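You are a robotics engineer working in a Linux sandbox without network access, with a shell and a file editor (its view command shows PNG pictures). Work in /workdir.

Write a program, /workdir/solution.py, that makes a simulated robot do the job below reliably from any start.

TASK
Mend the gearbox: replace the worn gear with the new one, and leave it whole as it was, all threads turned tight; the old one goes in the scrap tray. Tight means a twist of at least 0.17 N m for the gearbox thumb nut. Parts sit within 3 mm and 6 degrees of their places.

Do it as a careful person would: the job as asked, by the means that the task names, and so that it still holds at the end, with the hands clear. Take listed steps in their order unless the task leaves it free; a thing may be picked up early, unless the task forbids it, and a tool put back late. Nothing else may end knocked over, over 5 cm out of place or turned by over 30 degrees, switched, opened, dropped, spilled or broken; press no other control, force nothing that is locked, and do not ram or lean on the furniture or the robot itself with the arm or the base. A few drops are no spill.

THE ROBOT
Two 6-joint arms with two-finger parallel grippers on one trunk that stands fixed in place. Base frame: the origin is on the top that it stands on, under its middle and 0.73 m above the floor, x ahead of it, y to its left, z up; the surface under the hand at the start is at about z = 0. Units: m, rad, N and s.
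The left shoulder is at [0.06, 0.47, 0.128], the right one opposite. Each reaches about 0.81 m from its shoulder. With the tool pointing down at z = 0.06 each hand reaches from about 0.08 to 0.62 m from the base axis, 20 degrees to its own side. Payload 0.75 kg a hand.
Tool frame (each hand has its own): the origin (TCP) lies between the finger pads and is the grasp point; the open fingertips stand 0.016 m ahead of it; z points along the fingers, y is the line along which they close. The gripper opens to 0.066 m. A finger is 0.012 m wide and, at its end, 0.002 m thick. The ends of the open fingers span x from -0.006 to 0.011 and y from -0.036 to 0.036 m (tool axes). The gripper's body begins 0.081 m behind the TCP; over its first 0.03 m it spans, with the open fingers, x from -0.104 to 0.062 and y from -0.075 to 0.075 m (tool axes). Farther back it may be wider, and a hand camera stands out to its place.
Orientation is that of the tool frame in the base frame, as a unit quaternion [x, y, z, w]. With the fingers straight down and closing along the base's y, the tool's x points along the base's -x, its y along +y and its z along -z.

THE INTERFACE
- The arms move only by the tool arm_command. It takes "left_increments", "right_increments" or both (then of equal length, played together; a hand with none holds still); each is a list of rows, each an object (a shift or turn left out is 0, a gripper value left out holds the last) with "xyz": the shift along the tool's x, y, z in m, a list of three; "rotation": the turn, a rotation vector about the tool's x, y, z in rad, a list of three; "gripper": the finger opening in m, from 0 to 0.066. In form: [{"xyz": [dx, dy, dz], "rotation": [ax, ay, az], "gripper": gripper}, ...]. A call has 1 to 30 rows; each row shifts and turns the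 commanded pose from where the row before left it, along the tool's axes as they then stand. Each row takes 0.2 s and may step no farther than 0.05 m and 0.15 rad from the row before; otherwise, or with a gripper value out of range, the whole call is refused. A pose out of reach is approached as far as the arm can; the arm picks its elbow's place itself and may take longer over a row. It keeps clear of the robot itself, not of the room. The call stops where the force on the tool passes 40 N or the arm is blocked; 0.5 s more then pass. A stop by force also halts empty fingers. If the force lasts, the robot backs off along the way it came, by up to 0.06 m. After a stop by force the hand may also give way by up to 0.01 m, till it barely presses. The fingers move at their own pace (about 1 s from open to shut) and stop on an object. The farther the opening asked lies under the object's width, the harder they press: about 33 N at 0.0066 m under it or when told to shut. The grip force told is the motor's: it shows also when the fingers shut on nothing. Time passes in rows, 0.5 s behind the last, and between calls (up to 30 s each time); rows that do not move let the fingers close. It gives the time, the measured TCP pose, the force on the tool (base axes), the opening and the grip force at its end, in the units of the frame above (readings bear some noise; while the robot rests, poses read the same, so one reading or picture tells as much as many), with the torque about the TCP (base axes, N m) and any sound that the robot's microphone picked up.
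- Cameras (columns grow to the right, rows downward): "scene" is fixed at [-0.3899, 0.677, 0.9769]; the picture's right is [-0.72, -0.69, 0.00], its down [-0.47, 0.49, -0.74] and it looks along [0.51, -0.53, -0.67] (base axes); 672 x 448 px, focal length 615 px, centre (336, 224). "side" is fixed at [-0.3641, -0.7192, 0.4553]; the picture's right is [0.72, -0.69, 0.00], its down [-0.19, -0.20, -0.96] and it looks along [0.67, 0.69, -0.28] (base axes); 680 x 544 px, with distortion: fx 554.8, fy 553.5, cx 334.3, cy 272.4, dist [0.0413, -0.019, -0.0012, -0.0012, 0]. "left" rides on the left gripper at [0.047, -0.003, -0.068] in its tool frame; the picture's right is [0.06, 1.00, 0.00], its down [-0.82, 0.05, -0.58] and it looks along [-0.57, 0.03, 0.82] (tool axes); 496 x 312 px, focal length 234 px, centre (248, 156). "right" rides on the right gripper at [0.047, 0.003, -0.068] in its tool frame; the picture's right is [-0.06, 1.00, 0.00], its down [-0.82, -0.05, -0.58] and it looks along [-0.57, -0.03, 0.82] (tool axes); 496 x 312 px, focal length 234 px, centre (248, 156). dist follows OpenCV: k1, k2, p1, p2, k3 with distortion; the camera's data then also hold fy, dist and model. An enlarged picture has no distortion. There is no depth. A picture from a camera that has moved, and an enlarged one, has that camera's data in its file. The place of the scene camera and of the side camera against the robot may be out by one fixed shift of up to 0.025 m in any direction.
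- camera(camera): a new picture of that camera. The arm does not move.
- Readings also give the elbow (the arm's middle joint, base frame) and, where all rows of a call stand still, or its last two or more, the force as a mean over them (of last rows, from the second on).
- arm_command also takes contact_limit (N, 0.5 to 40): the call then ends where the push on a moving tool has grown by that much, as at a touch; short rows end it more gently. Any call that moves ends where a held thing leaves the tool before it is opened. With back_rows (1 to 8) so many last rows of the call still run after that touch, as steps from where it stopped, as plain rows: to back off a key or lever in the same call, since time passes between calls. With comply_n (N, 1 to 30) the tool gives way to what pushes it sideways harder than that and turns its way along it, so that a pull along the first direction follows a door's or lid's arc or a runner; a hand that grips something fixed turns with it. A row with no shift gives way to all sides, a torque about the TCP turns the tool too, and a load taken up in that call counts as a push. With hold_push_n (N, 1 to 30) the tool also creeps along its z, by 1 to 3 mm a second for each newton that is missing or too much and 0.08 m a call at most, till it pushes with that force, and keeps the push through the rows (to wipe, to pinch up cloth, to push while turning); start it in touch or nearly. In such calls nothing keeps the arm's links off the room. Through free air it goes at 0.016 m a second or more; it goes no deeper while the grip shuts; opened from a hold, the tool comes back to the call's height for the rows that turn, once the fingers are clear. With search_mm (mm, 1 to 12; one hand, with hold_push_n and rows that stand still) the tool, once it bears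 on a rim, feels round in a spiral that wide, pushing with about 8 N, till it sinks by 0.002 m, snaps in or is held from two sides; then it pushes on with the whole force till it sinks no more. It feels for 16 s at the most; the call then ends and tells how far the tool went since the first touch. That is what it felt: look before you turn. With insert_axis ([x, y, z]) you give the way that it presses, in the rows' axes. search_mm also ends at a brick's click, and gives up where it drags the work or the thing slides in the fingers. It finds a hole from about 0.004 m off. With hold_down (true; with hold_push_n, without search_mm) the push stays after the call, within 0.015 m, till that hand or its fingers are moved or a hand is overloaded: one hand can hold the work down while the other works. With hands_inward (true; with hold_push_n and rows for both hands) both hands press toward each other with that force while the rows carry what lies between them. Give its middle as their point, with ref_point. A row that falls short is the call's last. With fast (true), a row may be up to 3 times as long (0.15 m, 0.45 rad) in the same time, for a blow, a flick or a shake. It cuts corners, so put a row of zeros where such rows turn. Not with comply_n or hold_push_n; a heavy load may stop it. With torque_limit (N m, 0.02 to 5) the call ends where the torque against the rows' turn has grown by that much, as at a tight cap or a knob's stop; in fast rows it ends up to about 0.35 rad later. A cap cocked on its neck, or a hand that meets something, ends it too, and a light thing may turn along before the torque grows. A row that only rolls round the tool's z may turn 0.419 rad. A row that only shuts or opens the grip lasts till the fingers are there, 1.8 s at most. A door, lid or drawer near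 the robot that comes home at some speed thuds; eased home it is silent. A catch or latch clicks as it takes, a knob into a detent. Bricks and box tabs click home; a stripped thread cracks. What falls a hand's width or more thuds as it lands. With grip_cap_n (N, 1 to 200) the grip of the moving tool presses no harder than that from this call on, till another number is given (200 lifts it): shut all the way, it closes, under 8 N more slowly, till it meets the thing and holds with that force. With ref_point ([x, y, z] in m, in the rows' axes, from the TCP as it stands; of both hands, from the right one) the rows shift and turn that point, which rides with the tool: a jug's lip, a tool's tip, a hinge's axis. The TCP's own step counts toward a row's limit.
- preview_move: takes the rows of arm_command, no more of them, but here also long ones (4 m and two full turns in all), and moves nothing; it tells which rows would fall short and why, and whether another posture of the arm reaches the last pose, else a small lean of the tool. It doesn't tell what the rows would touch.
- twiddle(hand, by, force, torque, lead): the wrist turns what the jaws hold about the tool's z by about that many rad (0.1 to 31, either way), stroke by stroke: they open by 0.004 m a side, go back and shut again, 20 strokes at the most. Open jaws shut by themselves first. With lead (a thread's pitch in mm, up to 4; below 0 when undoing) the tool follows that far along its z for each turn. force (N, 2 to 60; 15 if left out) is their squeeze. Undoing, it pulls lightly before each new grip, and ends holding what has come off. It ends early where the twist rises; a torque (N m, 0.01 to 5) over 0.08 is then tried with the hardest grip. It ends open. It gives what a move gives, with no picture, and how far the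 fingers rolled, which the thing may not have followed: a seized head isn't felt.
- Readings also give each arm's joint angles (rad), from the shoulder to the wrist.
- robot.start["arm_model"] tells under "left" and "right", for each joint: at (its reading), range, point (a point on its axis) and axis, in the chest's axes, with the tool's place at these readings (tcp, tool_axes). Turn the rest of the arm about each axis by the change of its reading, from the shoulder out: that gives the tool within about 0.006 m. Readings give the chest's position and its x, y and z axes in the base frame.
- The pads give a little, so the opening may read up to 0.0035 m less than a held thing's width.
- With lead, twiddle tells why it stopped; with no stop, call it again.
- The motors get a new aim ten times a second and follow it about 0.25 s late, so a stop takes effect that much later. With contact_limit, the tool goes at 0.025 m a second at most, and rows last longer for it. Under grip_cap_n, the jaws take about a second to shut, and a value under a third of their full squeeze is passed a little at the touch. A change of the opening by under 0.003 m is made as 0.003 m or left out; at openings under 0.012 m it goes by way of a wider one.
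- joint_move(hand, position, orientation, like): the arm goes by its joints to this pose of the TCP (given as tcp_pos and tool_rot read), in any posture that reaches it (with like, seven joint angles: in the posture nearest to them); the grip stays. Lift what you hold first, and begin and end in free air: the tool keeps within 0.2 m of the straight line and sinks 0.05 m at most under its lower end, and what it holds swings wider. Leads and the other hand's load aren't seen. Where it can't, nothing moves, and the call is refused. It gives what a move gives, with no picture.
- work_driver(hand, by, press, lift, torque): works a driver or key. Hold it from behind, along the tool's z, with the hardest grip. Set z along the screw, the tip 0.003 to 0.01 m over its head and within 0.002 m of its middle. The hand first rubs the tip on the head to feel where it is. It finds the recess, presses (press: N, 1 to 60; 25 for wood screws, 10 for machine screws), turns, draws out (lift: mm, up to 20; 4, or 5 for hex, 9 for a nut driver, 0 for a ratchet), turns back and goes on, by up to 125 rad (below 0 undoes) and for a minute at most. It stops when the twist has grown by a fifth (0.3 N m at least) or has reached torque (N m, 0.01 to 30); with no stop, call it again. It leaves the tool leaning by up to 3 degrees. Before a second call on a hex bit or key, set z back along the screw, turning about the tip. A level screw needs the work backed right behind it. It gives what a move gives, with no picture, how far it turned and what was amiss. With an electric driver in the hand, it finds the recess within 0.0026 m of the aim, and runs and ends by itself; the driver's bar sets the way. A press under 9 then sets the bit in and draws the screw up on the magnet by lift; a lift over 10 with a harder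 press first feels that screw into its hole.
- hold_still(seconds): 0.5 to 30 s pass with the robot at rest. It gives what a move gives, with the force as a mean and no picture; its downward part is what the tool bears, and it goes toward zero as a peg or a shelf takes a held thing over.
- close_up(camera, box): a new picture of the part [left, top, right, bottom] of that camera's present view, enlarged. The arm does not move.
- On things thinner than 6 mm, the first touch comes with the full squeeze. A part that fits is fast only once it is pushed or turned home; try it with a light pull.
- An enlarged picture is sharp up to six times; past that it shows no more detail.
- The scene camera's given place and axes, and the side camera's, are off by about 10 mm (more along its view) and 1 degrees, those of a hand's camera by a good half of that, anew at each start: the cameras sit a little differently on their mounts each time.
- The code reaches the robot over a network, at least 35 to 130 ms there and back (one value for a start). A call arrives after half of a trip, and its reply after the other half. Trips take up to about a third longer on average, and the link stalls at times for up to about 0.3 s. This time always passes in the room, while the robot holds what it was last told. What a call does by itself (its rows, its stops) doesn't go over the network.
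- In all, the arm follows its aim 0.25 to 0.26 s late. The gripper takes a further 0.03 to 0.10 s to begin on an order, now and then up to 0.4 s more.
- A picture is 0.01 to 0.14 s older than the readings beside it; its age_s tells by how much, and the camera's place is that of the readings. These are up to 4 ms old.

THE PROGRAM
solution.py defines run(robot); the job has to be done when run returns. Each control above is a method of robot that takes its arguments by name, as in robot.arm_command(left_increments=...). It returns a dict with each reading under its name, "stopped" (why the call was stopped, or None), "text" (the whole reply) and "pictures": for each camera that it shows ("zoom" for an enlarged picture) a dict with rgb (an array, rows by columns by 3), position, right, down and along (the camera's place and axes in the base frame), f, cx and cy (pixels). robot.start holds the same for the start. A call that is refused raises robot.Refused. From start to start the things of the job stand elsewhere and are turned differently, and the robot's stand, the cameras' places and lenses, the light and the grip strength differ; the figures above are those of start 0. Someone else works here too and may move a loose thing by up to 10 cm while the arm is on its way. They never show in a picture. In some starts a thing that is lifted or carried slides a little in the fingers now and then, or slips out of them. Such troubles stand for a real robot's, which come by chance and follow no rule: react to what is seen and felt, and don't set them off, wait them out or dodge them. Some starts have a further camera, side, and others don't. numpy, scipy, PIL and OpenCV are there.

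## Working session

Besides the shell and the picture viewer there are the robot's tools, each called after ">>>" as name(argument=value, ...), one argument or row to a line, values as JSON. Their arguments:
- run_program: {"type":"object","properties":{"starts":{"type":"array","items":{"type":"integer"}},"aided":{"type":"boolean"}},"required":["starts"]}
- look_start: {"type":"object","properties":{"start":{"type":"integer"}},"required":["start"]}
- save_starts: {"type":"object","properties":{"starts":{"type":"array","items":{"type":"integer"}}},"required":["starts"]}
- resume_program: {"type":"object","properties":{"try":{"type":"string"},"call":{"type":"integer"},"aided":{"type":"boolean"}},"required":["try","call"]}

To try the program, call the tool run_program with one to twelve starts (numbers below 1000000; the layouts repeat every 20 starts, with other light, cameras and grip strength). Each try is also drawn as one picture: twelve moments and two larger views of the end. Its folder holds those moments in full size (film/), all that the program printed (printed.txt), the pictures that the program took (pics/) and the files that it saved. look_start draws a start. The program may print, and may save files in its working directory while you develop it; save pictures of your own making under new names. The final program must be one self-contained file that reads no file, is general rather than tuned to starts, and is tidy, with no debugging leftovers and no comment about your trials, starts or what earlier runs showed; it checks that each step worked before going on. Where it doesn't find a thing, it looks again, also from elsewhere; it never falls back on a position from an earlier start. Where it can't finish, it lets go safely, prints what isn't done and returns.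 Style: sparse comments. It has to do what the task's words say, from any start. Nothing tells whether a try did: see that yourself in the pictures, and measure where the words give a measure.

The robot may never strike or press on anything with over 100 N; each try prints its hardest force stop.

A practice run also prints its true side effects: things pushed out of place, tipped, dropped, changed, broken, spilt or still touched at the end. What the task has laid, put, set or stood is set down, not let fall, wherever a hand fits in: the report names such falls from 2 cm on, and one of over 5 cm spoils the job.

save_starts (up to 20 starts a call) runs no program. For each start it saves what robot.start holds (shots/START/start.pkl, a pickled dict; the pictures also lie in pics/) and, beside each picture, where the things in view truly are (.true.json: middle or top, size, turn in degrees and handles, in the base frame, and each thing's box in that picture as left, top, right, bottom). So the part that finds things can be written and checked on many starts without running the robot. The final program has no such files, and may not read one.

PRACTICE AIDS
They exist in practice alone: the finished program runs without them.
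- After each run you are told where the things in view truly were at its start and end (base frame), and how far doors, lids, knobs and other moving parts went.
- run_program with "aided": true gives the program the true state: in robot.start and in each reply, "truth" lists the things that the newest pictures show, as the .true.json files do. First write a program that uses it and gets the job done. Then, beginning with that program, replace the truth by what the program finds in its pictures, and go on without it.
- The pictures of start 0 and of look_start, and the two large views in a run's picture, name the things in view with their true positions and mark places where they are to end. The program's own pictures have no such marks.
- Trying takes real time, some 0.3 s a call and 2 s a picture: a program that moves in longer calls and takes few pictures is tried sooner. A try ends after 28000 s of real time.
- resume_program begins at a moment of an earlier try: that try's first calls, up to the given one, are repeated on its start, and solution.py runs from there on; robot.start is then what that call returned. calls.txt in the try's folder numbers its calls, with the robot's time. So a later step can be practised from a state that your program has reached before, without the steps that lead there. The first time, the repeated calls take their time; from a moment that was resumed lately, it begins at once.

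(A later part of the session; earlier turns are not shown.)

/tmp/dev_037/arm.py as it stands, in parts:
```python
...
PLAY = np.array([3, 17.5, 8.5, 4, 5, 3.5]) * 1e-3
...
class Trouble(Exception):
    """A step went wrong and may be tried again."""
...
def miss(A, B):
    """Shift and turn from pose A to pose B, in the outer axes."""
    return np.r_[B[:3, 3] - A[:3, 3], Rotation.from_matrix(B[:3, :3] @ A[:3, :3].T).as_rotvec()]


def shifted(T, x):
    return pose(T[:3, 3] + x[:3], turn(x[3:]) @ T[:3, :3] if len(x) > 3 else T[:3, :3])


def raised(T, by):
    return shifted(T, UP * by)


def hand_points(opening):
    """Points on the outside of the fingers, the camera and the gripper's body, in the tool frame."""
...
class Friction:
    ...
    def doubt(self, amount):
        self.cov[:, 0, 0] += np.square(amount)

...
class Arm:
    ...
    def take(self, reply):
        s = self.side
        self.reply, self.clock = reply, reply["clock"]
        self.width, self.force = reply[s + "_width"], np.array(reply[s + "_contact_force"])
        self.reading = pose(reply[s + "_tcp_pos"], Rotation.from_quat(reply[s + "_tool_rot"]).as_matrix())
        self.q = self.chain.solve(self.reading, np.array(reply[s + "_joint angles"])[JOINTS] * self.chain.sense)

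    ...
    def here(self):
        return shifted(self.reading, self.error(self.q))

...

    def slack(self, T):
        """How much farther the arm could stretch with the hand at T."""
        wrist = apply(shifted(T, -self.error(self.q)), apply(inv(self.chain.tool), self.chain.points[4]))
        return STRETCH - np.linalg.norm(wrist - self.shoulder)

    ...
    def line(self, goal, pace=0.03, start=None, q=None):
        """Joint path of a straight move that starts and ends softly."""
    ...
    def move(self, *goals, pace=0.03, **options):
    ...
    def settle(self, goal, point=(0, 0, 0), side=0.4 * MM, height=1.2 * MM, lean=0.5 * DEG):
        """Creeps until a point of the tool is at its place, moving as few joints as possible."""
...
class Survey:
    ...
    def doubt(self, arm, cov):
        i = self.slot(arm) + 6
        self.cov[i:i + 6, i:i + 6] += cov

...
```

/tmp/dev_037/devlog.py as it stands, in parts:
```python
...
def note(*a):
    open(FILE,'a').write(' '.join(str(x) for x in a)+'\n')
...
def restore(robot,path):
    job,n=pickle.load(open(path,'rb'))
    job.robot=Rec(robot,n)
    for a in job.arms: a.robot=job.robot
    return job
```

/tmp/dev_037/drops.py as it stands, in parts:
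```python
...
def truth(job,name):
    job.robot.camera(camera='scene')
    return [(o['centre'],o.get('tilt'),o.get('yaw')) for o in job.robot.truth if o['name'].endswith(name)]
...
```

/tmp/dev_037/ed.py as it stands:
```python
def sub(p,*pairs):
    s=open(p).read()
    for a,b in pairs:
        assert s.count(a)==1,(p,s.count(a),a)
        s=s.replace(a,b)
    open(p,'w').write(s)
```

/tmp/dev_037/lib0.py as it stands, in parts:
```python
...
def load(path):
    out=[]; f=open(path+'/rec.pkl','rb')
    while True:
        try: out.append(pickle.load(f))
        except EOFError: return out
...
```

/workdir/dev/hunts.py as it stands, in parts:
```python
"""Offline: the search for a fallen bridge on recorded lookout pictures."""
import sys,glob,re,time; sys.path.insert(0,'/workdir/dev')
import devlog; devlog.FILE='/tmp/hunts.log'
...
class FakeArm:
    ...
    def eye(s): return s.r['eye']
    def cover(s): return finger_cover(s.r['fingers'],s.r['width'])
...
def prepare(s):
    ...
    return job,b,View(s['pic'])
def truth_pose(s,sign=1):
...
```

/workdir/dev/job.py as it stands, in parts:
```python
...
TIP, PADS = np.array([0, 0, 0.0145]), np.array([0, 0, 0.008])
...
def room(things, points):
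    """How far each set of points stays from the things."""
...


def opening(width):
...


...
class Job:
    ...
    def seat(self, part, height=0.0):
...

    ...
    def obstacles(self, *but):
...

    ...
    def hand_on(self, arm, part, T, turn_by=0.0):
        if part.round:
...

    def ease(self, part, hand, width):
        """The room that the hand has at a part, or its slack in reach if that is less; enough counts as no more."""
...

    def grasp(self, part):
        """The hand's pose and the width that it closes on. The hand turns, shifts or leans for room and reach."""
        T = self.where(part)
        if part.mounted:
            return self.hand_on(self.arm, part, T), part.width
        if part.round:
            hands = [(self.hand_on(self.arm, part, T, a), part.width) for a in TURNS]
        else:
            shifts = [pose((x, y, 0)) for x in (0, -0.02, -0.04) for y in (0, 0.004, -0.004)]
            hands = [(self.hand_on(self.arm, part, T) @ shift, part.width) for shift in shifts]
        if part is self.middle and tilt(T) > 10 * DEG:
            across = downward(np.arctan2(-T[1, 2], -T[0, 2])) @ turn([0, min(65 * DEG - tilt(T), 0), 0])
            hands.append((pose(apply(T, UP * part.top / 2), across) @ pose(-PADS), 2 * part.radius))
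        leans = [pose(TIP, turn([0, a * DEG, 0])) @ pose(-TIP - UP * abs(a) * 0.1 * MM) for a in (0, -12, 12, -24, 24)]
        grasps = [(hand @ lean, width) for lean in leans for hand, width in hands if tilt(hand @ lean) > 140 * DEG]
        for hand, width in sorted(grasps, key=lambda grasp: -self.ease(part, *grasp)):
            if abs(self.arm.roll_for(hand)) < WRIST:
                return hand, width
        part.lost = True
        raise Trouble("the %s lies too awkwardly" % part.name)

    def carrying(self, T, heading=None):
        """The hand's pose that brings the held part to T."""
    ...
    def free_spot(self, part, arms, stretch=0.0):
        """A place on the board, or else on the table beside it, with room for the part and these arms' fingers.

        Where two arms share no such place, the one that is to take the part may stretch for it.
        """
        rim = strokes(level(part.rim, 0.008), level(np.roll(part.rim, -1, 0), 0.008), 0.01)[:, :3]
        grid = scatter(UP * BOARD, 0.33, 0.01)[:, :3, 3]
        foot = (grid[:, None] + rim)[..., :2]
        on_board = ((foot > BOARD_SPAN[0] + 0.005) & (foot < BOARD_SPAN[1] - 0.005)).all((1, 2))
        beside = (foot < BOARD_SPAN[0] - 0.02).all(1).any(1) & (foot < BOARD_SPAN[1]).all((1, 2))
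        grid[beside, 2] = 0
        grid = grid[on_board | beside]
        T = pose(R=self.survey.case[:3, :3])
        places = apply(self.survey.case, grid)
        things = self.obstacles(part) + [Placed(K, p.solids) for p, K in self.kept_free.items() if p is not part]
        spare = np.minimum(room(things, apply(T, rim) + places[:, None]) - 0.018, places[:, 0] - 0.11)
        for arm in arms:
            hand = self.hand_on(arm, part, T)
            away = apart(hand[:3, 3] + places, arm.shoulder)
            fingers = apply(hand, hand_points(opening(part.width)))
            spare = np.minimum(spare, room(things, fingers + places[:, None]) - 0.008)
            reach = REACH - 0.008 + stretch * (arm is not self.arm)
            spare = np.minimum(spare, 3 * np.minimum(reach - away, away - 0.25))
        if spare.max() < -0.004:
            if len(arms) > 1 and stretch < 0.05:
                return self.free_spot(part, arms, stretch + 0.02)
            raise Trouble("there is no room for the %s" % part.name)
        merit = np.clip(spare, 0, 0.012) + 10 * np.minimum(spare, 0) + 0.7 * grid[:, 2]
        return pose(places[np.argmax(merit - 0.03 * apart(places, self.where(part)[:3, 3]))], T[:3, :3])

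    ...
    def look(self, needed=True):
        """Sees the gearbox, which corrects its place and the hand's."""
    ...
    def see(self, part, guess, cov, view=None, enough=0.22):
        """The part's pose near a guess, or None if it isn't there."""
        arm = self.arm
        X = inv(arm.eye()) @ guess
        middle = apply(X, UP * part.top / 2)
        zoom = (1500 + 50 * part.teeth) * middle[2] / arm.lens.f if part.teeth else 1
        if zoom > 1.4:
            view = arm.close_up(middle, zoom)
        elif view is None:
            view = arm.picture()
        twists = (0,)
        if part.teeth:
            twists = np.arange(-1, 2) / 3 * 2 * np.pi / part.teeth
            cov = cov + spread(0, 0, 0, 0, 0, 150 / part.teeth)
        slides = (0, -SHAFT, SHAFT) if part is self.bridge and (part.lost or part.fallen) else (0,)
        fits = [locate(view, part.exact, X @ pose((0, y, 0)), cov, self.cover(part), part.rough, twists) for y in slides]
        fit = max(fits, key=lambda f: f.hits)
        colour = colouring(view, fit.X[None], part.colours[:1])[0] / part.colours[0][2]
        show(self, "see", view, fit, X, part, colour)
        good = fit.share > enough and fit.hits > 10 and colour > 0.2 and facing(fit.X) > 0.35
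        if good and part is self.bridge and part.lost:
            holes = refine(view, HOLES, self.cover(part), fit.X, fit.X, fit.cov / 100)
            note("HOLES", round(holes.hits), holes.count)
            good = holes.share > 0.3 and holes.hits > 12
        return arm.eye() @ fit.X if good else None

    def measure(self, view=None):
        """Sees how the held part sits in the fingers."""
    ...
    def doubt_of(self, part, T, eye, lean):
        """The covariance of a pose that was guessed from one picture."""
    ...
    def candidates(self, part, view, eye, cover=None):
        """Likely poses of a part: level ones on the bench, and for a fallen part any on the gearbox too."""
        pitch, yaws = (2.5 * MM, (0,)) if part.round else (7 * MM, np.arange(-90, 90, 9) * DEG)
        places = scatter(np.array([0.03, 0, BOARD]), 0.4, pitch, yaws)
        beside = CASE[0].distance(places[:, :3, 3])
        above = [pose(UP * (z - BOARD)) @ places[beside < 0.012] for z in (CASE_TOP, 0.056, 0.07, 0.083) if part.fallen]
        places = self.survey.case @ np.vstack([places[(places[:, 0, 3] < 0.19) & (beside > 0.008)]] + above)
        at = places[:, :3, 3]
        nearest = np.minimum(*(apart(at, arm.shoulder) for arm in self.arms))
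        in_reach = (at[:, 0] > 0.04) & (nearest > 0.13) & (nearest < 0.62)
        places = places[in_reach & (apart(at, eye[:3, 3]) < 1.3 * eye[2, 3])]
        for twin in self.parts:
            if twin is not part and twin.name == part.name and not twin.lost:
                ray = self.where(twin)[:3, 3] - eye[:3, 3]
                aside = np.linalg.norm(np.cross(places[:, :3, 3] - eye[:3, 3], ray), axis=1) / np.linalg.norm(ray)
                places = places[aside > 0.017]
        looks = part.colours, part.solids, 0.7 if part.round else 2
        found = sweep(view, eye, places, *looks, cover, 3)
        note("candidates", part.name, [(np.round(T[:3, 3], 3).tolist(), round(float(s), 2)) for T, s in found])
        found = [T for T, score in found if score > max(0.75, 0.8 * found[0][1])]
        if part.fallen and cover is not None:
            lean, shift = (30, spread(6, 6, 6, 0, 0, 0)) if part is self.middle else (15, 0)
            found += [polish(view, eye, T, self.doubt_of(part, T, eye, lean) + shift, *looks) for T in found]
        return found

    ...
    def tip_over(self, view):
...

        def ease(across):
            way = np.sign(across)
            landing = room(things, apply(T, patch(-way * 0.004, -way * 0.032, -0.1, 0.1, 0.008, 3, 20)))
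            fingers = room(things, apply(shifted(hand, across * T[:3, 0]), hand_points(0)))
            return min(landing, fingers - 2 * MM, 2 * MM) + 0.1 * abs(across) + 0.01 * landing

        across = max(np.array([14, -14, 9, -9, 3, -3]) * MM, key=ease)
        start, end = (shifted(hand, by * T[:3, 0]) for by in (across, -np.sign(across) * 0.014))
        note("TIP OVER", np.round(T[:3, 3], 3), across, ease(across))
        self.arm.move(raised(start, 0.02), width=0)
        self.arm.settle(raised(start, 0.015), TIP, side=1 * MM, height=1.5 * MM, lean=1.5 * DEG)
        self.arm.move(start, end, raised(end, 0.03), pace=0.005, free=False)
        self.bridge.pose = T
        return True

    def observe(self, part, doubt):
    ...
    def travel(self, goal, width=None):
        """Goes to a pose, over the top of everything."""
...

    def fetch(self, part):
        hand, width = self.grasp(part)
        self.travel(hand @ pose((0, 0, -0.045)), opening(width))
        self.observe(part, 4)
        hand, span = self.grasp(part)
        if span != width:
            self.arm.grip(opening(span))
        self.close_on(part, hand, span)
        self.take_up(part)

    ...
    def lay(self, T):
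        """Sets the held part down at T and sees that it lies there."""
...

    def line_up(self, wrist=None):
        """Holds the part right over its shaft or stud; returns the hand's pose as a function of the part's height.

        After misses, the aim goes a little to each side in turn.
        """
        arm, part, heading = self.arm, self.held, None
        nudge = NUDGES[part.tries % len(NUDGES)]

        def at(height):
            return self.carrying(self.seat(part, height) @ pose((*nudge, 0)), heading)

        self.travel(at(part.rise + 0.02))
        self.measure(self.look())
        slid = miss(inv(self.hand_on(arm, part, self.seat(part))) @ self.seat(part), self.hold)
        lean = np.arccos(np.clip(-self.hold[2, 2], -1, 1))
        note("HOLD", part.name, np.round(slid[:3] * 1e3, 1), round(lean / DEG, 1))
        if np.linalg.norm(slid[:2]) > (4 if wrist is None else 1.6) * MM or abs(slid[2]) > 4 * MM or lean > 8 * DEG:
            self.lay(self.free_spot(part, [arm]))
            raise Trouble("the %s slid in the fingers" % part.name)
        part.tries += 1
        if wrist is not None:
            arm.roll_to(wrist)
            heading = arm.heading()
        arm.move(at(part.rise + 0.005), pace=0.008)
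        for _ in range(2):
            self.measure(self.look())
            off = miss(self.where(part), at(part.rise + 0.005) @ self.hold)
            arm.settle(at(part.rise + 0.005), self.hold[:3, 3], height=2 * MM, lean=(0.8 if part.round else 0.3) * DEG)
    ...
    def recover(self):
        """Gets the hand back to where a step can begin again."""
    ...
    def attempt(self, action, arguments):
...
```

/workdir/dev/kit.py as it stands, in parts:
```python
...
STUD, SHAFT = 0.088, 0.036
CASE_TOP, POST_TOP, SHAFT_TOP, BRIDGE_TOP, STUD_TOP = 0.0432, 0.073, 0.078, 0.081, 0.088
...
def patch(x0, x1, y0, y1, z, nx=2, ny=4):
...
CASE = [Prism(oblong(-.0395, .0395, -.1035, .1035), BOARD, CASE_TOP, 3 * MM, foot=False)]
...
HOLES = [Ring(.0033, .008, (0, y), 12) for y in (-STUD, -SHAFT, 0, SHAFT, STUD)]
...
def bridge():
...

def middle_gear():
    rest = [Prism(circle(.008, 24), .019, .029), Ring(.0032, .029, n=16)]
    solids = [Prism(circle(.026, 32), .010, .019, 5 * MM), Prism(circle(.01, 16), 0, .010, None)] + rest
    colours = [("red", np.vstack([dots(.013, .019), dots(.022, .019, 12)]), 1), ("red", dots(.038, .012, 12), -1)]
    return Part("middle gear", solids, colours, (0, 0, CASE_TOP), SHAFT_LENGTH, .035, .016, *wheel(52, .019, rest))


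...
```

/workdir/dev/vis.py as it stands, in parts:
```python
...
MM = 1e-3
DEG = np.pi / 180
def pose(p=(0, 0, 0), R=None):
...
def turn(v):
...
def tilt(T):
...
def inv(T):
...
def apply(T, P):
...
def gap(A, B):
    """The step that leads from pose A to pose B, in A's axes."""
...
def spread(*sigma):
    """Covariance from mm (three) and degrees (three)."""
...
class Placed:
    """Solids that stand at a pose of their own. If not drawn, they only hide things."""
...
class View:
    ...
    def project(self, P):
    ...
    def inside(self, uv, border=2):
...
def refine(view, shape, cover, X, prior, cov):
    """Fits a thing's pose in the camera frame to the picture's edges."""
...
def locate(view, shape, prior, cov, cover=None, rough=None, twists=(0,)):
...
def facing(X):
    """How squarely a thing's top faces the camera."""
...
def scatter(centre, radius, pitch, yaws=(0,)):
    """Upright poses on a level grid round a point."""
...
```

```bash
cd /workdir; cp -r dev /tmp/dev_041 2>/dev/null; cat > dev/hunt_eval2.py <<'E'
import sys; sys.path.insert(0,'/workdir/dev')
from hunts import *
src,tag,part_i,parts=sys.argv[1],sys.argv[2],int(sys.argv[3]),int(sys.argv[4])
D=pickle.load(open(src,'rb')); out=[]
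for i,s in enumerate(D):
    if i%parts!=part_i: continue
    job,b,view=prepare(s); eye=s['eye']; t=time.time(); fits=[]
    JM.show=lambda j,k,v,fit,X,p,c:fits.append((fit,c))
    C=job.candidates(b,view,eye,job.arm.cover())
    for T in C: job.see(b,T,job.doubt_of(b,T,eye,10),view,.4)
    Tt=truth_pose(s); P=apply(inv(eye)@Tt,patch(0,0,-.09,.09,.004,1,10)); vis=(view.inside(view.project(P))&~job.cover(b)(P)).mean()
    g=[o for o in s['truth'] if o['name'].strip()=='gearbox' or o['name'].endswith('gearbox')]
    d=np.r_[s['case'][:2,3]-np.array(g[0].get('centre',g[0].get('top')))[:2],0] if g else np.zeros(3)
    L=[]
    for T0,(f,c) in zip(C,fits):
        T=eye@f.X; h=refine(view,HOLES,job.cover(b),f.X,f.X,f.cov/100)
        e=apply(inv(Tt),apply(T,UP*.004)-d)-UP*.004
        L.append(dict(share=f.share,hits=f.hits,col=c,holes=h.hits,count=h.count,err=e,tilt=tilt(T)/DEG,facing=facing(f.X),T=T,T0=T0.copy()))
    out.append(dict(i=i,run=s['run'],n=s['n'],ttilt=min(s['true']['tilt'],180-s['true']['tilt']),vis=vis,L=L,t=time.time()-t,d=d))
pickle.dump(out,open('/tmp/h2_%s_%d.pkl'%(tag,part_i),'wb'))
E
cat > dev/hunt_sum2.py <<'E'
import pickle,numpy as np,collections,sys,glob
np.set_printoptions(precision=1,suppress=True,linewidth=200)
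R=sum((pickle.load(open(p,'rb')) for p in glob.glob('/tmp/h2_%s_?.pkl'%sys.argv[1])),[]); R.sort(key=lambda r:r['i'])
print(len(R),'views, mean time %.1f'%np.mean([r['t'] for r in R]))
def kind(f,r):
    if f is None: return 'none'
    e=f['err']
    return 'real' if abs(e[0])<.008 and abs(e[1])<.014 and abs(e[2])<.012 and abs(f['tilt']-r['ttilt'])<10 else 'WRONG'
for hs,hn in((.3,12),(.4,15),(.45,15)):
  for mode in('first','best','holes'):
    c=collections.defaultdict(collections.Counter)
    for r in R:
        A=[f for f in r['L'] if f['share']>.4 and f['col']>.2 and f['facing']>.35 and f['T'][2,3]>-.009 and f['holes']>hs*f['count'] and f['holes']>hn]
        f=None if not A else A[0] if mode=='first' else max(A,key=lambda f:f['hits']+(2*f['holes'] if mode=='holes' else 0))
        if r['vis']>.25 or f is not None: c['flat' if r['ttilt']<7 else 'tilted' if r['ttilt']<25 else 'rolled'][kind(f,r)]+=1
        if len(sys.argv)>2 and (hs,mode)==(.3,'holes') and kind(f,r)!='real' and (r['vis']>.25 or f):
            print('  ',r['run'],r['n'],'vis %.1f'%r['vis'],r['ttilt'],kind(f,r),[('%.2f %d %d/%d t%d'%(f['share'],f['hits'],f['holes'],f['count'],f['tilt']),np.round(f['err']*1e3).astype(int).tolist()) for f in sorted(r['L'],key=lambda f:-f['hits']-2*f['holes'])[:2]])
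    print(hs,hn,mode,{k:dict(v) for k,v in sorted(c.items())})
E
(timeout 560 python3 dev/hunt_eval2.py /tmp/hunts41.pkl base 0 2 & timeout 560 python3 dev/hunt_eval2.py /tmp/hunts41.pkl base 1 2; wait); python3 dev/hunt_sum2.py base v
```

```text
95 views, mean time 7.1
0.3 12 first {'flat': {'real': 47, 'WRONG': 7, 'none': 2}, 'rolled': {'none': 5}, 'tilted': {'WRONG': 6, 'real': 12, 'none': 9}}
0.3 12 best {'flat': {'WRONG': 20, 'none': 2, 'real': 34}, 'rolled': {'none': 5}, 'tilted': {'real': 16, 'none': 9, 'WRONG': 2}}
   041_start241 141 vis 1.0 0 WRONG [('0.70 193 38/60 t12', [-5, -2, -4]), ('0.69 192 38/60 t12', [-5, -2, -4])]
   041_start241 182 vis 1.0 0 WRONG [('0.87 240 44/60 t1', [-12, -5, 0]), ('0.86 239 44/60 t1', [-12, -5, 0])]
   041_start241 230 vis 0.4 0 none []
   041_start241 232 vis 0.4 0 WRONG [('0.60 86 20/27 t1', [-10, -4, 0]), ('0.55 77 21/27 t3', [-10, -4, 1])]
   041_start241 274 vis 1.0 0 WRONG [('0.76 208 41/60 t12', [-7, -4, -1]), ('0.72 197 40/60 t9', [-7, -4, -2])]
   041_start241 347 vis 0.9 0 WRONG [('0.78 186 37/48 t0', [11, -6, -3]), ('0.77 185 37/48 t0', [11, -6, -3])]
   041_start241 386 vis 1.0 0 WRONG [('0.72 201 42/60 t0', [10, -8, -3]), ('0.73 201 42/60 t0', [10, -8, -4])]
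   041_start241 431 vis 1.0 0 WRONG [('0.77 213 42/60 t11', [7, -5, 2]), ('0.77 213 42/60 t11', [7, -5, 2])]
   041_start241 440 vis 1.0 0 WRONG [('0.67 187 43/60 t1', [10, -7, -3]), ('0.67 187 43/60 t1', [10, -7, -3])]
   041_start241 477 vis 1.0 0 WRONG [('0.67 184 35/60 t11', [2, 2, 10]), ('0.65 182 35/60 t10', [2, 1, 10])]
   041_start241 521 vis 1.0 0 WRONG [('0.62 148 41/60 t1', [9, -4, -1]), ('0.60 143 41/60 t3', [8, -3, 2])]
   041_start243 179 vis 1.0 0 WRONG [('0.75 208 47/60 t10', [0, 2, -3]), ('0.74 204 48/60 t7', [0, 2, -3])]
   041_start244 145 vis 1.0 0 WRONG [('0.77 214 41/60 t17', [0, -5, -3]), ('0.76 210 40/60 t16', [1, -5, -3])]
   041_start244 667 vis 1.0 12 none [('0.48 90 0/60 t21', [-30, -22, -7]), ('0.45 88 0/60 t27', [-33, -40, -5])]
   041_start244 670 vis 1.0 12 none [('0.44 122 11/60 t12', [4, 45, 0]), ('0.29 63 5/60 t5', [-27, 23, 3])]
   041_start244 673 vis 1.0 12 none [('0.48 89 3/60 t19', [-31, -19, -7]), ('0.48 88 3/60 t18', [-31, -18, -8])]
   041_start244 676 vis 1.0 12 none [('0.46 112 0/60 t13', [-10, -35, -54]), ('0.32 61 2/56 t8', [-13, -3, -44])]
   041_start245 194 vis 1.0 0 WRONG [('0.83 230 42/60 t12', [-3, 1, 6]), ('0.80 222 41/60 t8', [-3, 1, 6])]
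   041_start245 281 vis 1.0 0 WRONG [('0.81 226 39/60 t14', [-3, 0, 7]), ('0.81 225 39/60 t13', [-3, 0, 7])]
   041_start247 337 vis 0.5 35 none [('0.59 92 0/36 t11', [10, 6, 42]), ('0.54 91 0/36 t11', [13, 6, 52])]
   041_start247 339 vis 0.7 35 none [('0.39 79 2/60 t19', [8, 6, 68]), ('0.36 71 2/60 t18', [8, 5, 64])]
   041_start248 193 vis 1.0 0 WRONG [('0.62 169 27/60 t19', [7, 1, -6]), ('0.55 153 33/60 t9', [6, 0, -5])]
   041_start248 237 vis 1.0 0 WRONG [('0.67 185 31/60 t14', [6, 0, -5]), ('0.67 185 31/60 t14', [6, 0, -5])]
   041_start249 142 vis 0.9 43 none [('0.35 61 9/60 t8', [56, 77, -17]), ('0.33 58 9/60 t7', [58, 79, -18])]
   041_start249 144 vis 0.7 43 none [('0.40 64 5/48 t10', [47, -9, -21]), ('0.38 58 5/48 t12', [41, -12, -19])]
   041_start249 146 vis 0.7 43 none [('0.73 57 0/0 t10', [38, 6, -36]), ('0.72 46 0/0 t1', [16, 5, -25])]
   041_start250 295 vis 1.0 12 none [('0.30 66 5/60 t3', [-41, 6, 3]), ('0.21 36 8/60 t9', [-35, 7, -3])]
   041_start250 297 vis 0.3 12 none [('0.49 136 0/60 t24', [128, 203, 24]), ('0.41 112 8/60 t37', [8, 239, -5])]
   041_start250 299 vis 1.0 12 none [('0.40 112 0/60 t15', [90, 229, 43]), ('0.47 102 0/60 t28', [114, 211, 22])]
   041_start250 469 vis 1.0 11 WRONG [('0.67 187 29/60 t20', [8, -14, -14]), ('0.66 184 29/60 t19', [8, -13, -14])]
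   041_start250 539 vis 0.8 0 none [('0.43 119 0/60 t27', [91, 174, -34]), ('0.41 96 0/48 t5', [110, 172, -1])]
   041_start250 711 vis 0.3 0 WRONG [('0.44 118 11/57 t14', [17, 20, -27]), ('0.58 100 13/36 t5', [9, 10, -13])]
   041_start251 298 vis 0.5 16 none [('0.50 103 8/53 t8', [38, 39, -9]), ('0.44 95 7/60 t4', [64, 44, -20])]
   041_start251 300 vis 0.7 16 WRONG [('0.55 120 20/52 t9', [13, 2, -8]), ('0.55 118 20/52 t9', [14, 2, -9])]
   041_start252 191 vis 1.0 0 WRONG [('0.56 154 29/60 t14', [-7, 1, 6]), ('0.56 153 29/60 t14', [-7, 1, 5])]
   041_start252 231 vis 1.0 10 none [('0.61 170 14/60 t33', [-13, 12, 21]), ('0.60 166 14/60 t23', [-19, 6, 41])]
0.3 12 holes {'flat': {'WRONG': 18, 'none': 2, 'real': 36}, 'rolled': {'none': 5}, 'tilted': {'real': 16, 'none': 9, 'WRONG': 2}}
0.4 15 first {'flat': {'real': 47, 'WRONG': 7, 'none': 2}, 'rolled': {'none': 5}, 'tilted': {'real': 15, 'none': 9, 'WRONG': 3}}
0.4 15 best {'flat': {'WRONG': 19, 'none': 2, 'real': 35}, 'rolled': {'none': 5}, 'tilted': {'real': 16, 'none': 9, 'WRONG': 2}}
0.4 15 holes {'flat': {'WRONG': 17, 'none': 2, 'real': 37}, 'rolled': {'none': 5}, 'tilted': {'real': 16, 'none': 9, 'WRONG': 2}}
0.45 15 first {'flat': {'real': 47, 'WRONG': 7, 'none': 2}, 'rolled': {'none': 5}, 'tilted': {'real': 16, 'none': 10, 'WRONG': 1}}
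0.45 15 best {'flat': {'WRONG': 19, 'none': 2, 'real': 35}, 'rolled': {'none': 5}, 'tilted': {'real': 16, 'none': 10, 'WRONG': 1}}
0.45 15 holes {'flat': {'WRONG': 17, 'none': 2, 'real': 37}, 'rolled': {'none': 5}, 'tilted': {'real': 16, 'none': 10, 'WRONG': 1}}
```

```bash
cd /workdir; python3 - <<'E'
import sys; sys.path.insert(0,'dev')
from hunts import *
D=pickle.load(open('/tmp/hunts41.pkl','rb'))
s=D[0]
for o in s['truth']: print(o)
seenk=set()
for s in D:
    o=s['true']; t=min(o['tilt'],180-o['tilt'])
    if t>2 and tuple(o['centre']) not in seenk:
        seenk.add(tuple(o['centre'])); G=s['case']
        print(s['run'],s['n'],t,np.round(apply(inv(G),o['centre'])*1e3),'yaw',round(o['yaw']+90-np.degrees(np.arctan2(G[1,0],G[0,0]))),o.get('size'))
E
```

```text
{'name': 'output gear', 'centre': [0.225, -0.051, 0.048], 'size': [0.051, 0.051, 0.009], 'yaw': -90.0, 'tilt': 0, 'foot_top_z': [0.043, 0.052]}
{'name': 'new gear', 'centre': [0.261, -0.226, 0.019], 'size': [0.043, 0.043, 0.019], 'yaw': 34.0, 'tilt': 0, 'foot_top_z': [0.009, 0.028]}
{'name': 'middle gear', 'centre': [0.225, -0.015, 0.058], 'size': [0.051, 0.051, 0.029], 'yaw': -90.0, 'tilt': 0, 'foot_top_z': [0.043, 0.072]}
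{'name': 'bearing bridge', 'centre': [0.312, -0.089, 0.013], 'size': [0.2, 0.028, 0.008], 'yaw': -95.0, 'tilt': 0, 'foot_top_z': [0.009, 0.017]}
{'name': 'gearbox thumb nut', 'centre': [0.332, 0.105, 0.018], 'size': [0.024, 0.024, 0.017], 'yaw': -119.0, 'tilt': 0, 'foot_top_z': [0.009, 0.026]}
{'name': 'gearbox thumb nut', 'centre': [0.385, -0.211, 0.018], 'size': [0.024, 0.024, 0.017], 'yaw': -75.0, 'tilt': 0, 'foot_top_z': [0.009, 0.026]}
{'name': 'worn gear', 'centre': [0.225, 0.021, 0.053], 'size': [0.043, 0.043, 0.019], 'yaw': -90.0, 'tilt': 0, 'foot_top_z': [0.043, 0.062]}
{'name': 'scrap', 'top': [0.225, 0.163, 0.013], 'size': [0.079, 0.104], 'yaw': -90.0}
{'name': 'gearbox case', 'centre': [0.25, -0.015, 0.049], 'size': [0.208, 0.13, 0.079], 'yaw': -90.0, 'tilt': 0, 'foot_top_z': [0.009, 0.088]}
{'name': 'dust cloth', 'centre': [0.401, 0.374, 0.001], 'corners': [[0.268, 0.51, 0.002], [0.264, 0.25, 0.001], [0.527, 0.243, 0.001], [0.53, 0.503, 0.002]], 'top_z': 0.002, 'own_corners': [[0.268, 0.51, 0.002], [0.264, 0.25, 0.001], [0.527, 0.243, 0.001], [0.53, 0.503, 0.002]], 'lies_open': 1.0}
{'name': 'gearbox board', 'centre': [0.26, -0.015, 0.005], 'size': [0.45, 0.3, 0.009], 'yaw': -90.0, 'tilt': 0, 'foot_top_z': [0.0, 0.009]}
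{'name': 'gearbox leaflet', 'centre': [0.528, -0.025, 0.133], 'size': [0.42, 0.193, 0.265], 'yaw': -89.0, 'tilt': 0, 'foot_top_z': [0.0, 0.265]}
{'name': 'scrap tray', 'centre': [0.225, 0.163, 0.02], 'size': [0.085, 0.11, 0.022], 'yaw': -90.0, 'tilt': 0, 'foot_top_z': [0.009, 0.031]}
041_start241 568 11 [70. -3. 31.] yaw 5 [0.2, 0.028, 0.008]
041_start244 187 6 [51.  3. 46.] yaw 2 [0.2, 0.028, 0.008]
041_start244 250 13 [63. 19. 35.] yaw 5 [0.2, 0.028, 0.008]
041_start244 298 14 [82. -6. 33.] yaw 28 [0.2, 0.028, 0.008]
041_start244 519 14 [79.  1. 34.] yaw 30 [0.2, 0.028, 0.008]
041_start244 667 12 [81.  7. 33.] yaw 10 [0.2, 0.028, 0.008]
041_start245 151 10 [ 68. -11.  31.] yaw 8 [0.2, 0.028, 0.008]
041_start245 372 3 [50.  3. 46.] yaw -10 [0.2, 0.028, 0.008]
041_start245 443 11 [63. -3. 32.] yaw -4 [0.2, 0.028, 0.008]
041_start247 144 11 [55. -3. 32.] yaw 0 [0.2, 0.028, 0.008]
041_start247 193 11 [63. -7. 32.] yaw -6 [0.2, 0.028, 0.008]
041_start247 259 11 [63. -1. 32.] yaw 7 [0.2, 0.028, 0.008]
041_start247 337 35 [ 49. -13.  38.] yaw 9 [0.2, 0.028, 0.008]
041_start247 351 58 [ 28. -17.  41.] yaw 4 [0.2, 0.028, 0.008]
041_start248 276 3 [50. -7. 46.] yaw -10 [0.2, 0.028, 0.008]
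041_start249 142 43 [51. -9. 40.] yaw 6 [0.2, 0.028, 0.008]
041_start250 295 12 [92. 11. 33.] yaw 27 [0.2, 0.028, 0.008]
041_start250 469 11 [71. -4. 32.] yaw 8 [0.2, 0.028, 0.008]
041_start250 646 15 [63. 39. 38.] yaw 2 [0.2, 0.028, 0.008]
041_start251 138 12 [67. 11. 34.] yaw 4 [0.2, 0.028, 0.008]
041_start251 214 12 [69.  8. 33.] yaw 0 [0.2, 0.028, 0.008]
041_start251 298 16 [72.  1. 35.] yaw 26 [0.2, 0.028, 0.008]
041_start251 415 11 [78. -2. 32.] yaw 9 [0.2, 0.028, 0.008]
041_start251 542 12 [61.  6. 33.] yaw 4 [0.2, 0.028, 0.008]
041_start251 586 11 [67. -2. 32.] yaw 6 [0.2, 0.028, 0.008]
041_start251 606 11 [70. -1. 32.] yaw 3 [0.2, 0.028, 0.008]
041_start252 231 10 [ 82. -26.  30.] yaw 0 [0.2, 0.028, 0.008]
```

```bash
cd /workdir; python3 - <<'E'
import sys; sys.path.insert(0,'dev')
from ed import sub
sub('dev/kit.py',('def middle_gear():','''def motor_rests():
    """The poses, in the gearbox's frame, of a bridge with one end on the motor, level across or leaning on the case."""
    level_ones = scatter(np.array([0.075, 0, 0.028]), 0.04, 4 * MM, np.arange(-12, 40, 4) * DEG)
    leaning = scatter(np.array([0.048, 0, 0.036]), 0.04, 4 * MM, np.arange(-4, 16, 4) * DEG)
    rise, roll = pose(R=turn([11 * DEG, 0, 0])), pose(R=turn([0, 38 * DEG, 0]))
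    return np.vstack([level_ones @ rise, leaning[np.abs(leaning[:, 0, 3] - 0.048) < 0.006] @ rise @ roll])


def middle_gear():'''))
sub('dev/job.py',('''        places = self.survey.case @ np.vstack([places[(places''','''        above += [motor_rests()] * (part is self.bridge and part.fallen)
        places = self.survey.case @ np.vstack([places[(places'''))
sub('dev/hunt_eval2.py',("o['name'].strip()=='gearbox' or o['name'].endswith('gearbox')","o['name']=='gearbox case'"),("np.array(g[0].get('centre',g[0].get('top')))[:2]","np.array(g[0]['centre'])[:2]+.0252*s['case'][:2,0]"))
sub('dev/hunt_sum2.py',("abs(f['tilt']-r['ttilt'])<10","abs(f['tilt']-r['ttilt'])<15"))
E
(timeout 560 python3 dev/hunt_eval2.py /tmp/hunts41.pkl rest 0 2 & timeout 560 python3 dev/hunt_eval2.py /tmp/hunts41.pkl rest 1 2; wait); python3 dev/hunt_sum2.py rest v
```

```text
95 views, mean time 5.9
0.3 12 first {'flat': {'real': 52, 'none': 1, 'WRONG': 3}, 'rolled': {'none': 4, 'real': 1}, 'tilted': {'WRONG': 2, 'real': 22, 'none': 3}}
0.3 12 best {'flat': {'real': 50, 'none': 1, 'WRONG': 5}, 'rolled': {'none': 4, 'real': 1}, 'tilted': {'real': 23, 'none': 3, 'WRONG': 1}}
   041_start241 230 vis 0.4 0 none []
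   041_start244 145 vis 1.0 0 WRONG [('0.77 214 41/60 t17', [2, -6, -3]), ('0.76 210 40/60 t16', [3, -6, -3])]
   041_start247 337 vis 0.5 35 none [('0.54 91 0/36 t11', [18, 6, 49]), ('0.59 91 0/36 t11', [14, 7, 39])]
   041_start247 339 vis 0.7 35 none [('0.37 100 6/60 t17', [-9, -16, -29]), ('0.41 96 7/60 t16', [2, 1, -3])]
   041_start248 193 vis 1.0 0 WRONG [('0.62 169 27/60 t19', [5, 3, -6]), ('0.55 153 33/60 t9', [4, 3, -5])]
   041_start249 144 vis 0.7 43 none [('0.40 64 5/48 t10', [46, -12, -22]), ('0.38 58 5/48 t12', [40, -15, -20])]
   041_start249 146 vis 0.7 43 none [('0.73 57 0/0 t10', [38, 2, -37]), ('0.72 46 0/0 t1', [15, 2, -26])]
   041_start250 297 vis 0.3 12 none [('0.49 136 0/60 t24', [131, 203, 24]), ('0.41 112 8/60 t37', [11, 239, -4])]
   041_start250 299 vis 1.0 12 none [('0.40 112 0/60 t15', [93, 229, 43]), ('0.47 102 0/60 t28', [117, 211, 22])]
   041_start250 469 vis 1.0 11 WRONG [('0.67 186 28/60 t20', [10, -12, -13]), ('0.59 163 28/60 t14', [8, -9, -11])]
   041_start250 539 vis 0.8 0 WRONG [('0.78 167 31/48 t4', [13, 7, -16]), ('0.55 153 10/60 t16', [-11, -31, 9])]
   041_start250 711 vis 0.3 0 WRONG [('0.44 118 11/57 t14', [43, 25, -27]), ('0.58 100 13/36 t5', [36, 14, -13])]
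   041_start251 298 vis 0.5 16 none [('0.68 137 41/50 t42', [17, 80, -2]), ('0.50 103 8/53 t8', [36, 38, -9])]
0.3 12 holes {'flat': {'real': 51, 'none': 1, 'WRONG': 4}, 'rolled': {'none': 4, 'real': 1}, 'tilted': {'real': 23, 'none': 3, 'WRONG': 1}}
0.4 15 first {'flat': {'real': 52, 'none': 1, 'WRONG': 3}, 'rolled': {'none': 4, 'real': 1}, 'tilted': {'real': 24, 'none': 3}}
0.4 15 best {'flat': {'real': 50, 'none': 1, 'WRONG': 5}, 'rolled': {'none': 4, 'real': 1}, 'tilted': {'real': 23, 'none': 3, 'WRONG': 1}}
0.4 15 holes {'flat': {'real': 51, 'none': 1, 'WRONG': 4}, 'rolled': {'none': 4, 'real': 1}, 'tilted': {'real': 23, 'none': 3, 'WRONG': 1}}
0.45 15 first {'flat': {'real': 52, 'none': 1, 'WRONG': 3}, 'rolled': {'none': 4, 'real': 1}, 'tilted': {'real': 24, 'none': 3}}
0.45 15 best {'flat': {'real': 50, 'none': 1, 'WRONG': 5}, 'rolled': {'none': 4, 'real': 1}, 'tilted': {'real': 23, 'none': 3, 'WRONG': 1}}
0.45 15 holes {'flat': {'real': 51, 'none': 1, 'WRONG': 4}, 'rolled': {'none': 4, 'real': 1}, 'tilted': {'real': 23, 'none': 3, 'WRONG': 1}}
```

```bash
cd /workdir; python3 - <<'E'
import sys; sys.path.insert(0,'dev')
import devlog; devlog.FILE='/tmp/x.log'
from ana import *
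job,n=pickle.load(open('runs/041_start243/cp_t0on.pkl','rb'))
b=job.bridge; b.mounted=False; job.held=None; job.arm=job.arms[1]
def dense(opening):
    fingers = [(x, side * (opening / 2 + 0.002 + 0.385 * h), 0.0145 - h) for h in np.arange(0, 0.09, 0.002)
               for x in (-0.003 - 0.31 * h, 0.002, 0.008 + 0.22 * h) for side in (-1, 1)]
    return np.array(fingers)
for name,T in [('flat%d'%x,pose((x*MM,-.05,BOARD))) for x in (55,59,65,68,70,72,75,78)]+[('motor%d'%x,pose((x*MM,0,.028),turn([11*DEG,0,0]))) for x in (54,57,60,63,67,70)]+[('rolled',pose((.048,-.009,.037),turn([10*DEG,0,0])@turn([0,r*DEG,0]))) for r in (30,38)]+[('top%d'%x,pose((x*MM,0,CASE_TOP))) for x in (42,50)]:
    b.pose=job.survey.case@T; b.lost=False
    try: h,w=job.grasp(b)
    except Trouble as t: print(name,t); continue
    g=gap(job.hand_on(job.arm,b,b.pose),h)
    print(name,'ease %.1f'%(job.ease(b,h,w)*1e3),'dense %.1f'%(1e3*room(job.obstacles(b),apply(h,dense(opening(w))))),'nominal %.1f'%(1e3*job.ease(b,job.hand_on(job.arm,b,b.pose),w)),np.round(g/np.r_[[MM]*3,[DEG]*3]))
E
sed -n '/^class Prism/,/^class View/p' dev/vis.py | grep -n -A14 'def distance'; grep -n 'short\|settle' runs/041_start243/log.txt | awk -F: '$1>0' | tail -n 0; awk '/^DROP bridge 320/{f=1} f&&/settle|STOP|TROUBLE/{print}' runs/041_start243/log.txt | head -20
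```

```text
flat55 ease -9.4 dense -11.7 nominal -12.6 [ 0. -4.  0.  0.  0.  0.]
flat59 ease -9.2 dense -9.6 nominal -9.4 [-37.  -4.  -1.  -0. -12.   0.]
flat65 ease -3.2 dense -5.5 nominal -7.2 [-17.  -4.  -1.  -0. -12.   0.]
flat68 ease -0.2 dense -3.3 nominal -4.2 [-23.  -4.  -1.   0.  12.   0.]
flat70 ease 1.8 dense -1.3 nominal -2.2 [-20.  -4.   0.   0.   0.   0.]
flat72 ease 2.6 dense 0.6 nominal -0.2 [ 0. -4.  0.  0.  0.  0.]
flat75 ease 3.4 dense 3.0 nominal 2.6 [ 0. -4.  0.  0.  0.  0.]
flat78 ease 5.8 dense 5.8 nominal 2.8 [-20.  -4.   0.   0.   0.   0.]
motor54 ease -5.0 dense -6.5 nominal -9.0 [-40.  -4.   0.   0.   0.   0.]
motor57 ease -2.0 dense -4.3 nominal -8.1 [-40.  -4.   0.   0.   0.   0.]
motor60 ease 1.0 dense -1.3 nominal -7.6 [-43.  -4.  -1.   0.  12.   0.]
motor63 ease 2.9 dense 0.9 nominal -4.6 [-43.  -4.  -1.   0.  12.   0.]
motor67 ease 4.4 dense 4.2 nominal -0.6 [-43.  -4.  -1.   0.  12.   0.]
motor70 ease 6.0 dense 4.3 nominal 2.4 [-20.  -4.   0.   0.   0.   0.]
rolled ease 6.0 dense 6.2 nominal 1.2 [-40.  -4.  -0.   0.   0.   0.]
rolled ease 6.0 dense 7.5 nominal 3.2 [-40.  -4.   0.   0.   0.   0.]
top42 ease -0.8 dense -4.1 nominal -2.8 [  7.  -4.  -1.  -0. -24.   0.]
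top50 ease 1.4 dense -1.2 nominal -1.3 [-3. -4. -1.  0. 12.  0.]
33:    def distance(self, P):
34-        beside = (P[..., :2] @ self.normal.T - self.offset).max(-1)
35-        over = np.maximum(P[..., 2] - self.z1, self.z0 - P[..., 2])
36-        return np.where((beside > 0) & (over > 0), np.hypot(beside, over), np.maximum(beside, over))
37-
38-
39-class Ring:
40-    """A level circle drawn on a surface."""
41-
42-    def __init__(self, r, z, at=(0, 0), n=20):
43-        xy = circle(r / np.cos(np.pi / n), n, at)
44-        self.samples = strokes(level(xy, z), level(np.roll(xy, -1, 0), z), 1.0)
45-
46-    def edges(self, eye):
47-        return self.samples
--
78:    def distance(self, P):
79-        P = apply(self.back, P)
80-        return np.min([s.distance(P) for s in self.solids if hasattr(s, "distance")], 0)
81-
82-
83-def outline(solids, eye):
84-    """The edge samples of a thing that can be seen from eye."""
85-    parts = [s.edges(eye) for s in solids]
86-    E = np.vstack(parts)
87-    owner = np.repeat(np.arange(len(solids)), [len(p) for p in parts])
88-    seen = np.ones(len(E), bool)
89-    for i, s in enumerate(solids):
90-        seen &= ~(s.hides(E[:, :3], eye, -0.1 * MM) & (owner != i))
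91-    return E[seen]
92-
TROUBLE 320.3 dropped on purpose
    settle right [-3.4 -1.1 -8.4 -0.5  0.5  0.4]
    settle right [-3.9 -1.1 -6.5 -0.8 -0.1 -0. ]
    settle right [-4.1 -1.  -6.6 -0.6  0.3  0.2]
    settle right [-3.9 -0.9 -6.5 -0.7  0.4  0.4]
    settle right [-3.7 -0.9 -6.6 -0.6  0.5  0.4]
    settle right [-3.7 -0.7 -6.7 -0.5  0.6  0.4]
    settle right [-3.5 -0.7 -6.5 -0.5  0.3  0.4]
    settle right [-3.6 -0.9 -6.4 -0.5  0.4  0.2]
    settle right [-3.1 -0.5 -6.3 -0.3  0.5  0.4]
    settle right [-3.  -0.5 -6.2 -0.3  0.3  0.2]
    settle right [-2.9 -0.5 -6.  -1.3  0.2 -0.2]
    settle right [-2.8 -0.4 -6.1 -1.2  0.3 -0. ]
    settle right [-2.6 -0.3 -6.1 -1.   0.5  0. ]
    settle right [-2.7 -0.4 -6.  -1.   0.6  0.4]
TROUBLE 361.4 the hand does not get to its place
    STOP 362.3 stopped in row 1 (right hand): the force on the tool passed its limit at 40 N (the readings are from after the stop); the commanded pose is now the measured one
TROUBLE 362.3 stopped in row 1 (right hand): the force on the tool passed its limit at 40 N (the readings are from after the stop)
    settle right [-4.8 -1.4 -7.2 -0.4  0.3  0.2]
    settle right [-5.2 -0.7 -6.1 -0.8  0.7  0.5]
```

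```bash
cd /workdir; python3 - <<'E'
import sys; sys.path.insert(0,'dev')
from ed import sub
sub('dev/arm.py',('''    def slack(self, T):
        """How much farther the arm could stretch with the hand at T."""''','''    def slack(self, T, shifts=0):
        """How much farther the arm could stretch with the hand at T, or at each of many shifts from there."""'''),
('np.linalg.norm(wrist - self.shoulder)','np.linalg.norm(wrist + shifts - self.shoulder, axis=-1)'))
sub('dev/job.py',
('''        grasps = [(hand @ lean, width) for lean in leans for hand, width in hands if tilt(hand @ lean) > 140 * DEG]
        for hand, width in sorted(grasps, key=lambda grasp: -self.ease(part, *grasp)):
''','''        flattest = (140 if part.round else 130) * DEG
        grasps = [(hand @ lean, width) for lean in leans for hand, width in hands if tilt(hand @ lean) > flattest]
        for hand, width in sorted(grasps, key=lambda grasp: -round(self.ease(part, *grasp) / MM)):
'''),
('''        if spare.max() < -0.004:
''','''        if part is self.held and not part.round:
            spare = np.minimum(spare, 3 * self.arm.slack(self.carrying(raised(T, 0.02)), places))
        if spare.max() < -0.004:
'''),
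('''        slides = (0, -SHAFT, SHAFT) if part is self.bridge and (part.lost or part.fallen) else (0,)
        fits = [locate(view, part.exact, X @ pose((0, y, 0)), cov, self.cover(part), part.rough, twists) for y in slides]
        fit = max(fits, key=lambda f: f.hits)
''','''        fit = locate(view, part.exact, X, cov, cover, part.rough, twists)
        if part is self.bridge and (part.lost or fit.share < 0.7):
            a_hole_off = [locate(view, part.exact, X @ pose((0, y, 0)), cov, cover) for y in (-SHAFT, SHAFT)]
            fit = max([fit] + a_hole_off, key=lambda f: f.hits)
'''),
('''        twists = (0,)
''','''        twists, cover = (0,), self.cover(part)
'''),
('refine(view, HOLES, self.cover(part), fit.X','refine(view, HOLES, cover, fit.X'),
('holes.share > 0.3 and holes.hits > 12','holes.share > 0.4 and holes.hits > 15'),
('''        start, end = (shifted(hand, by * T[:3, 0]) for by in (across, -np.sign(across) * 0.014))
        note("TIP OVER", np.round(T[:3, 3], 3), across, ease(across))
        self.arm.move(raised(start, 0.02), width=0)
        self.arm.settle(raised(start, 0.015), TIP, side=1 * MM, height=1.5 * MM, lean=1.5 * DEG)
        self.arm.move(start, end, raised(end, 0.03), pace=0.005, free=False)
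        self.bridge.pose = T
        return True
''','''        note("TIP OVER", np.round(T[:3, 3], 3), across, ease(across))
        if ease(across) < -3 * MM:
            return False
        self.swipe(*(shifted(hand, by * T[:3, 0]) for by in (across, -np.sign(across) * 0.014)))
        self.bridge.pose = T
        return True
'''),
('''    def fetch(self, part):
''','''    def swipe(self, start, end):
        """Leads the tips of the shut fingers along a line."""
        self.arm.move(raised(start, 0.02), width=0)
        self.arm.settle(raised(start, 0.015), TIP, side=1 * MM, height=1.5 * MM, lean=1.5 * DEG)
        self.arm.move(start, end, raised(end, 0.03), pace=0.005, free=False)

    def make_room(self, part, hand):
        """Slides the bridge away under the fingertips, where it lies too close beside the case for a finger."""
        T, case = part.pose, Placed(self.survey.case, CASE[:1])
        if T[2, 3] > CASE_TOP - 0.008 or room([case], apply(hand, hand_points(opening(part.width)))) > 2.5 * MM:
            return
        away = T[:3, 0] * [1, 1, 0] * np.sign(T[:3, 0] @ (T[:3, 3] - self.survey.case[:3, 3]))
        press = self.hand_on(self.arm, part, T) @ pose((-0.022, 0, -0.003))
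        note("DRAG", np.round(apply(inv(self.survey.case), T[:3, 3]) * 1e3))
        self.swipe(shifted(press, 0.003 * away), shifted(press, 0.028 * away))
        part.lost = True
        raise Trouble("the bridge lay too close to the case")

    def fetch(self, part):
'''),
('''        hand, span = self.grasp(part)
''','''        hand, span = self.grasp(part)
        if part is self.bridge and part.fallen:
            self.make_room(part, hand)
'''),
('''    def line_up(self, wrist=None):
''','''    def check_hold(self, limit):
        """Lays down a part that sits too far off its usual grasp, to take it anew."""
        arm, part = self.arm, self.held
        slid = miss(inv(self.hand_on(arm, part, self.seat(part))) @ self.seat(part), self.hold)
        lean = np.arccos(np.clip(-self.hold[2, 2], -1, 1))
        note("HOLD", part.name, np.round(slid[:3] * 1e3, 1), round(lean / DEG, 1))
        if np.linalg.norm(slid[:2]) > limit or abs(slid[2]) > 4 * MM or lean > 8 * DEG:
            self.lay(self.free_spot(part, [arm]))
            raise Trouble("the %s sat askew in the fingers" % part.name)

    def line_up(self, wrist=None):
'''),
('''        self.travel(at(part.rise + 0.02))
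        self.measure(self.look())
        slid = miss(inv(self.hand_on(arm, part, self.seat(part))) @ self.seat(part), self.hold)
        lean = np.arccos(np.clip(-self.hold[2, 2], -1, 1))
        note("HOLD", part.name, np.round(slid[:3] * 1e3, 1), round(lean / DEG, 1))
        if np.linalg.norm(slid[:2]) > (4 if wrist is None else 1.6) * MM or abs(slid[2]) > 4 * MM or lean > 8 * DEG:
            self.lay(self.free_spot(part, [arm]))
            raise Trouble("the %s slid in the fingers" % part.name)
''','''        self.check_hold(8 * MM)
        self.travel(at(part.rise + 0.02))
        self.measure(self.look())
        self.check_hold((4 if wrist is None else 1.6) * MM)
'''))
E
cat > dev/resume41.py <<'E'
"""Dev only: goes on from the last drop of a stress run."""
import sys,traceback,re,pickle,glob; sys.path.insert(0,'/workdir/dev')
from drops import *
def find(run,which=-1):
    log=open('/workdir/runs/%s/log.txt'%run).read().split('\n'); out=[]
    for l in log:
        if l.startswith('=== STEP t'): cp=l.split()[2]
        if l.startswith('DROP'): out.append((cp,float(l.split()[2])))
    cp,clock=out[which]
    f=open('/workdir/runs/%s/rec.pkl'%run,'rb')
    while True:
        r=pickle.load(f)
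        if r[0]=='arm_command' and abs(r[2]['clock']-clock)<.01: return cp,r[3],[k for k in r[1] if k.endswith('increments')][0][:-11]
def go(robot,table):
    run,cp,n,side=[t for t in table if abs(t[-1]-robot.start['clock'])<3][0][:4]
    job=restore(robot,'/workdir/runs/%s/cp_%s.pkl'%(run,cp)); job.robot.n=n
    for a in job.arms: a.take(robot.start); a.aim=a.q.copy(); a.friction.rest[:]=0; a.friction.doubt(.004+PLAY)
    a=job.arm=job.arms[side=='right']; a.parked=False
    a.aim=a.q.copy(); job.survey.doubt(a,spread(2,2,2,1,1,1))
    b=job.bridge; b.lost=b.fallen=True; b.mounted=False; b.pose=a.here()@pose((-.018,0,.015),np.diag([-1.,1,-1]))
    t0=truth(job,'case')
    try:
        job.recover(); job.attempt(job.fit if cp.endswith('on') else job.set_aside,(b,))
    except Exception: print(traceback.format_exc()[-200:])
    print(truth(job,'bridge'),t0,truth(job,'case'))
if __name__=='__main__':
    T=[]
    for s in sys.argv[1:]:
        run='041_start'+s; cp,n,side=find(run)
        clock=[float(l.split()[2]) for l in open('/workdir/runs/%s/log.txt'%run) if l.startswith('DROP')][-1]
        T.append((run,cp,n,side,clock))
    print(T)
    open('/workdir/solution.py','w').write("import sys; sys.path.insert(0,'/workdir/dev')\nimport resume41\ndef run(robot): resume41.go(robot,%r)\n"%T)
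E
python3 dev/resume41.py 241 242 243 245 246 247 248 249 252; grep -n '^1[6-7][0-9]\b' runs/041_start246/calls.txt | head -0; sed -n '146,156p' runs/041_start246/calls.txt | cut -c1-120
```

```text
[('041_start241', 't4on', 559, 'right', 885.3), ('041_start242', 't0on', 176, 'right', 309.3), ('041_start243', 't0on', 171, 'right', 320.3), ('041_start245', 't3off', 434, 'right', 677.9), ('041_start246', 't0off', 153, 'right', 284.2), ('041_start247', 't2off', 329, 'right', 550.3), ('041_start248', 't1on', 267, 'right', 449.0), ('041_start249', 't0off', 134, 'right', 249.2), ('041_start252', 't1on', 279, 'right', 480.2)]
146 271.9 s arm_command
147 273.8 s arm_command
148 276.3 s arm_command
149 278.4 s arm_command
150 279.6 s arm_command
151 280.8 s arm_command
152 282.8 s arm_command
153 284.2 s arm_command
154 284.3 s camera
155 285.1 s arm_command
156 286.3 s arm_command
```

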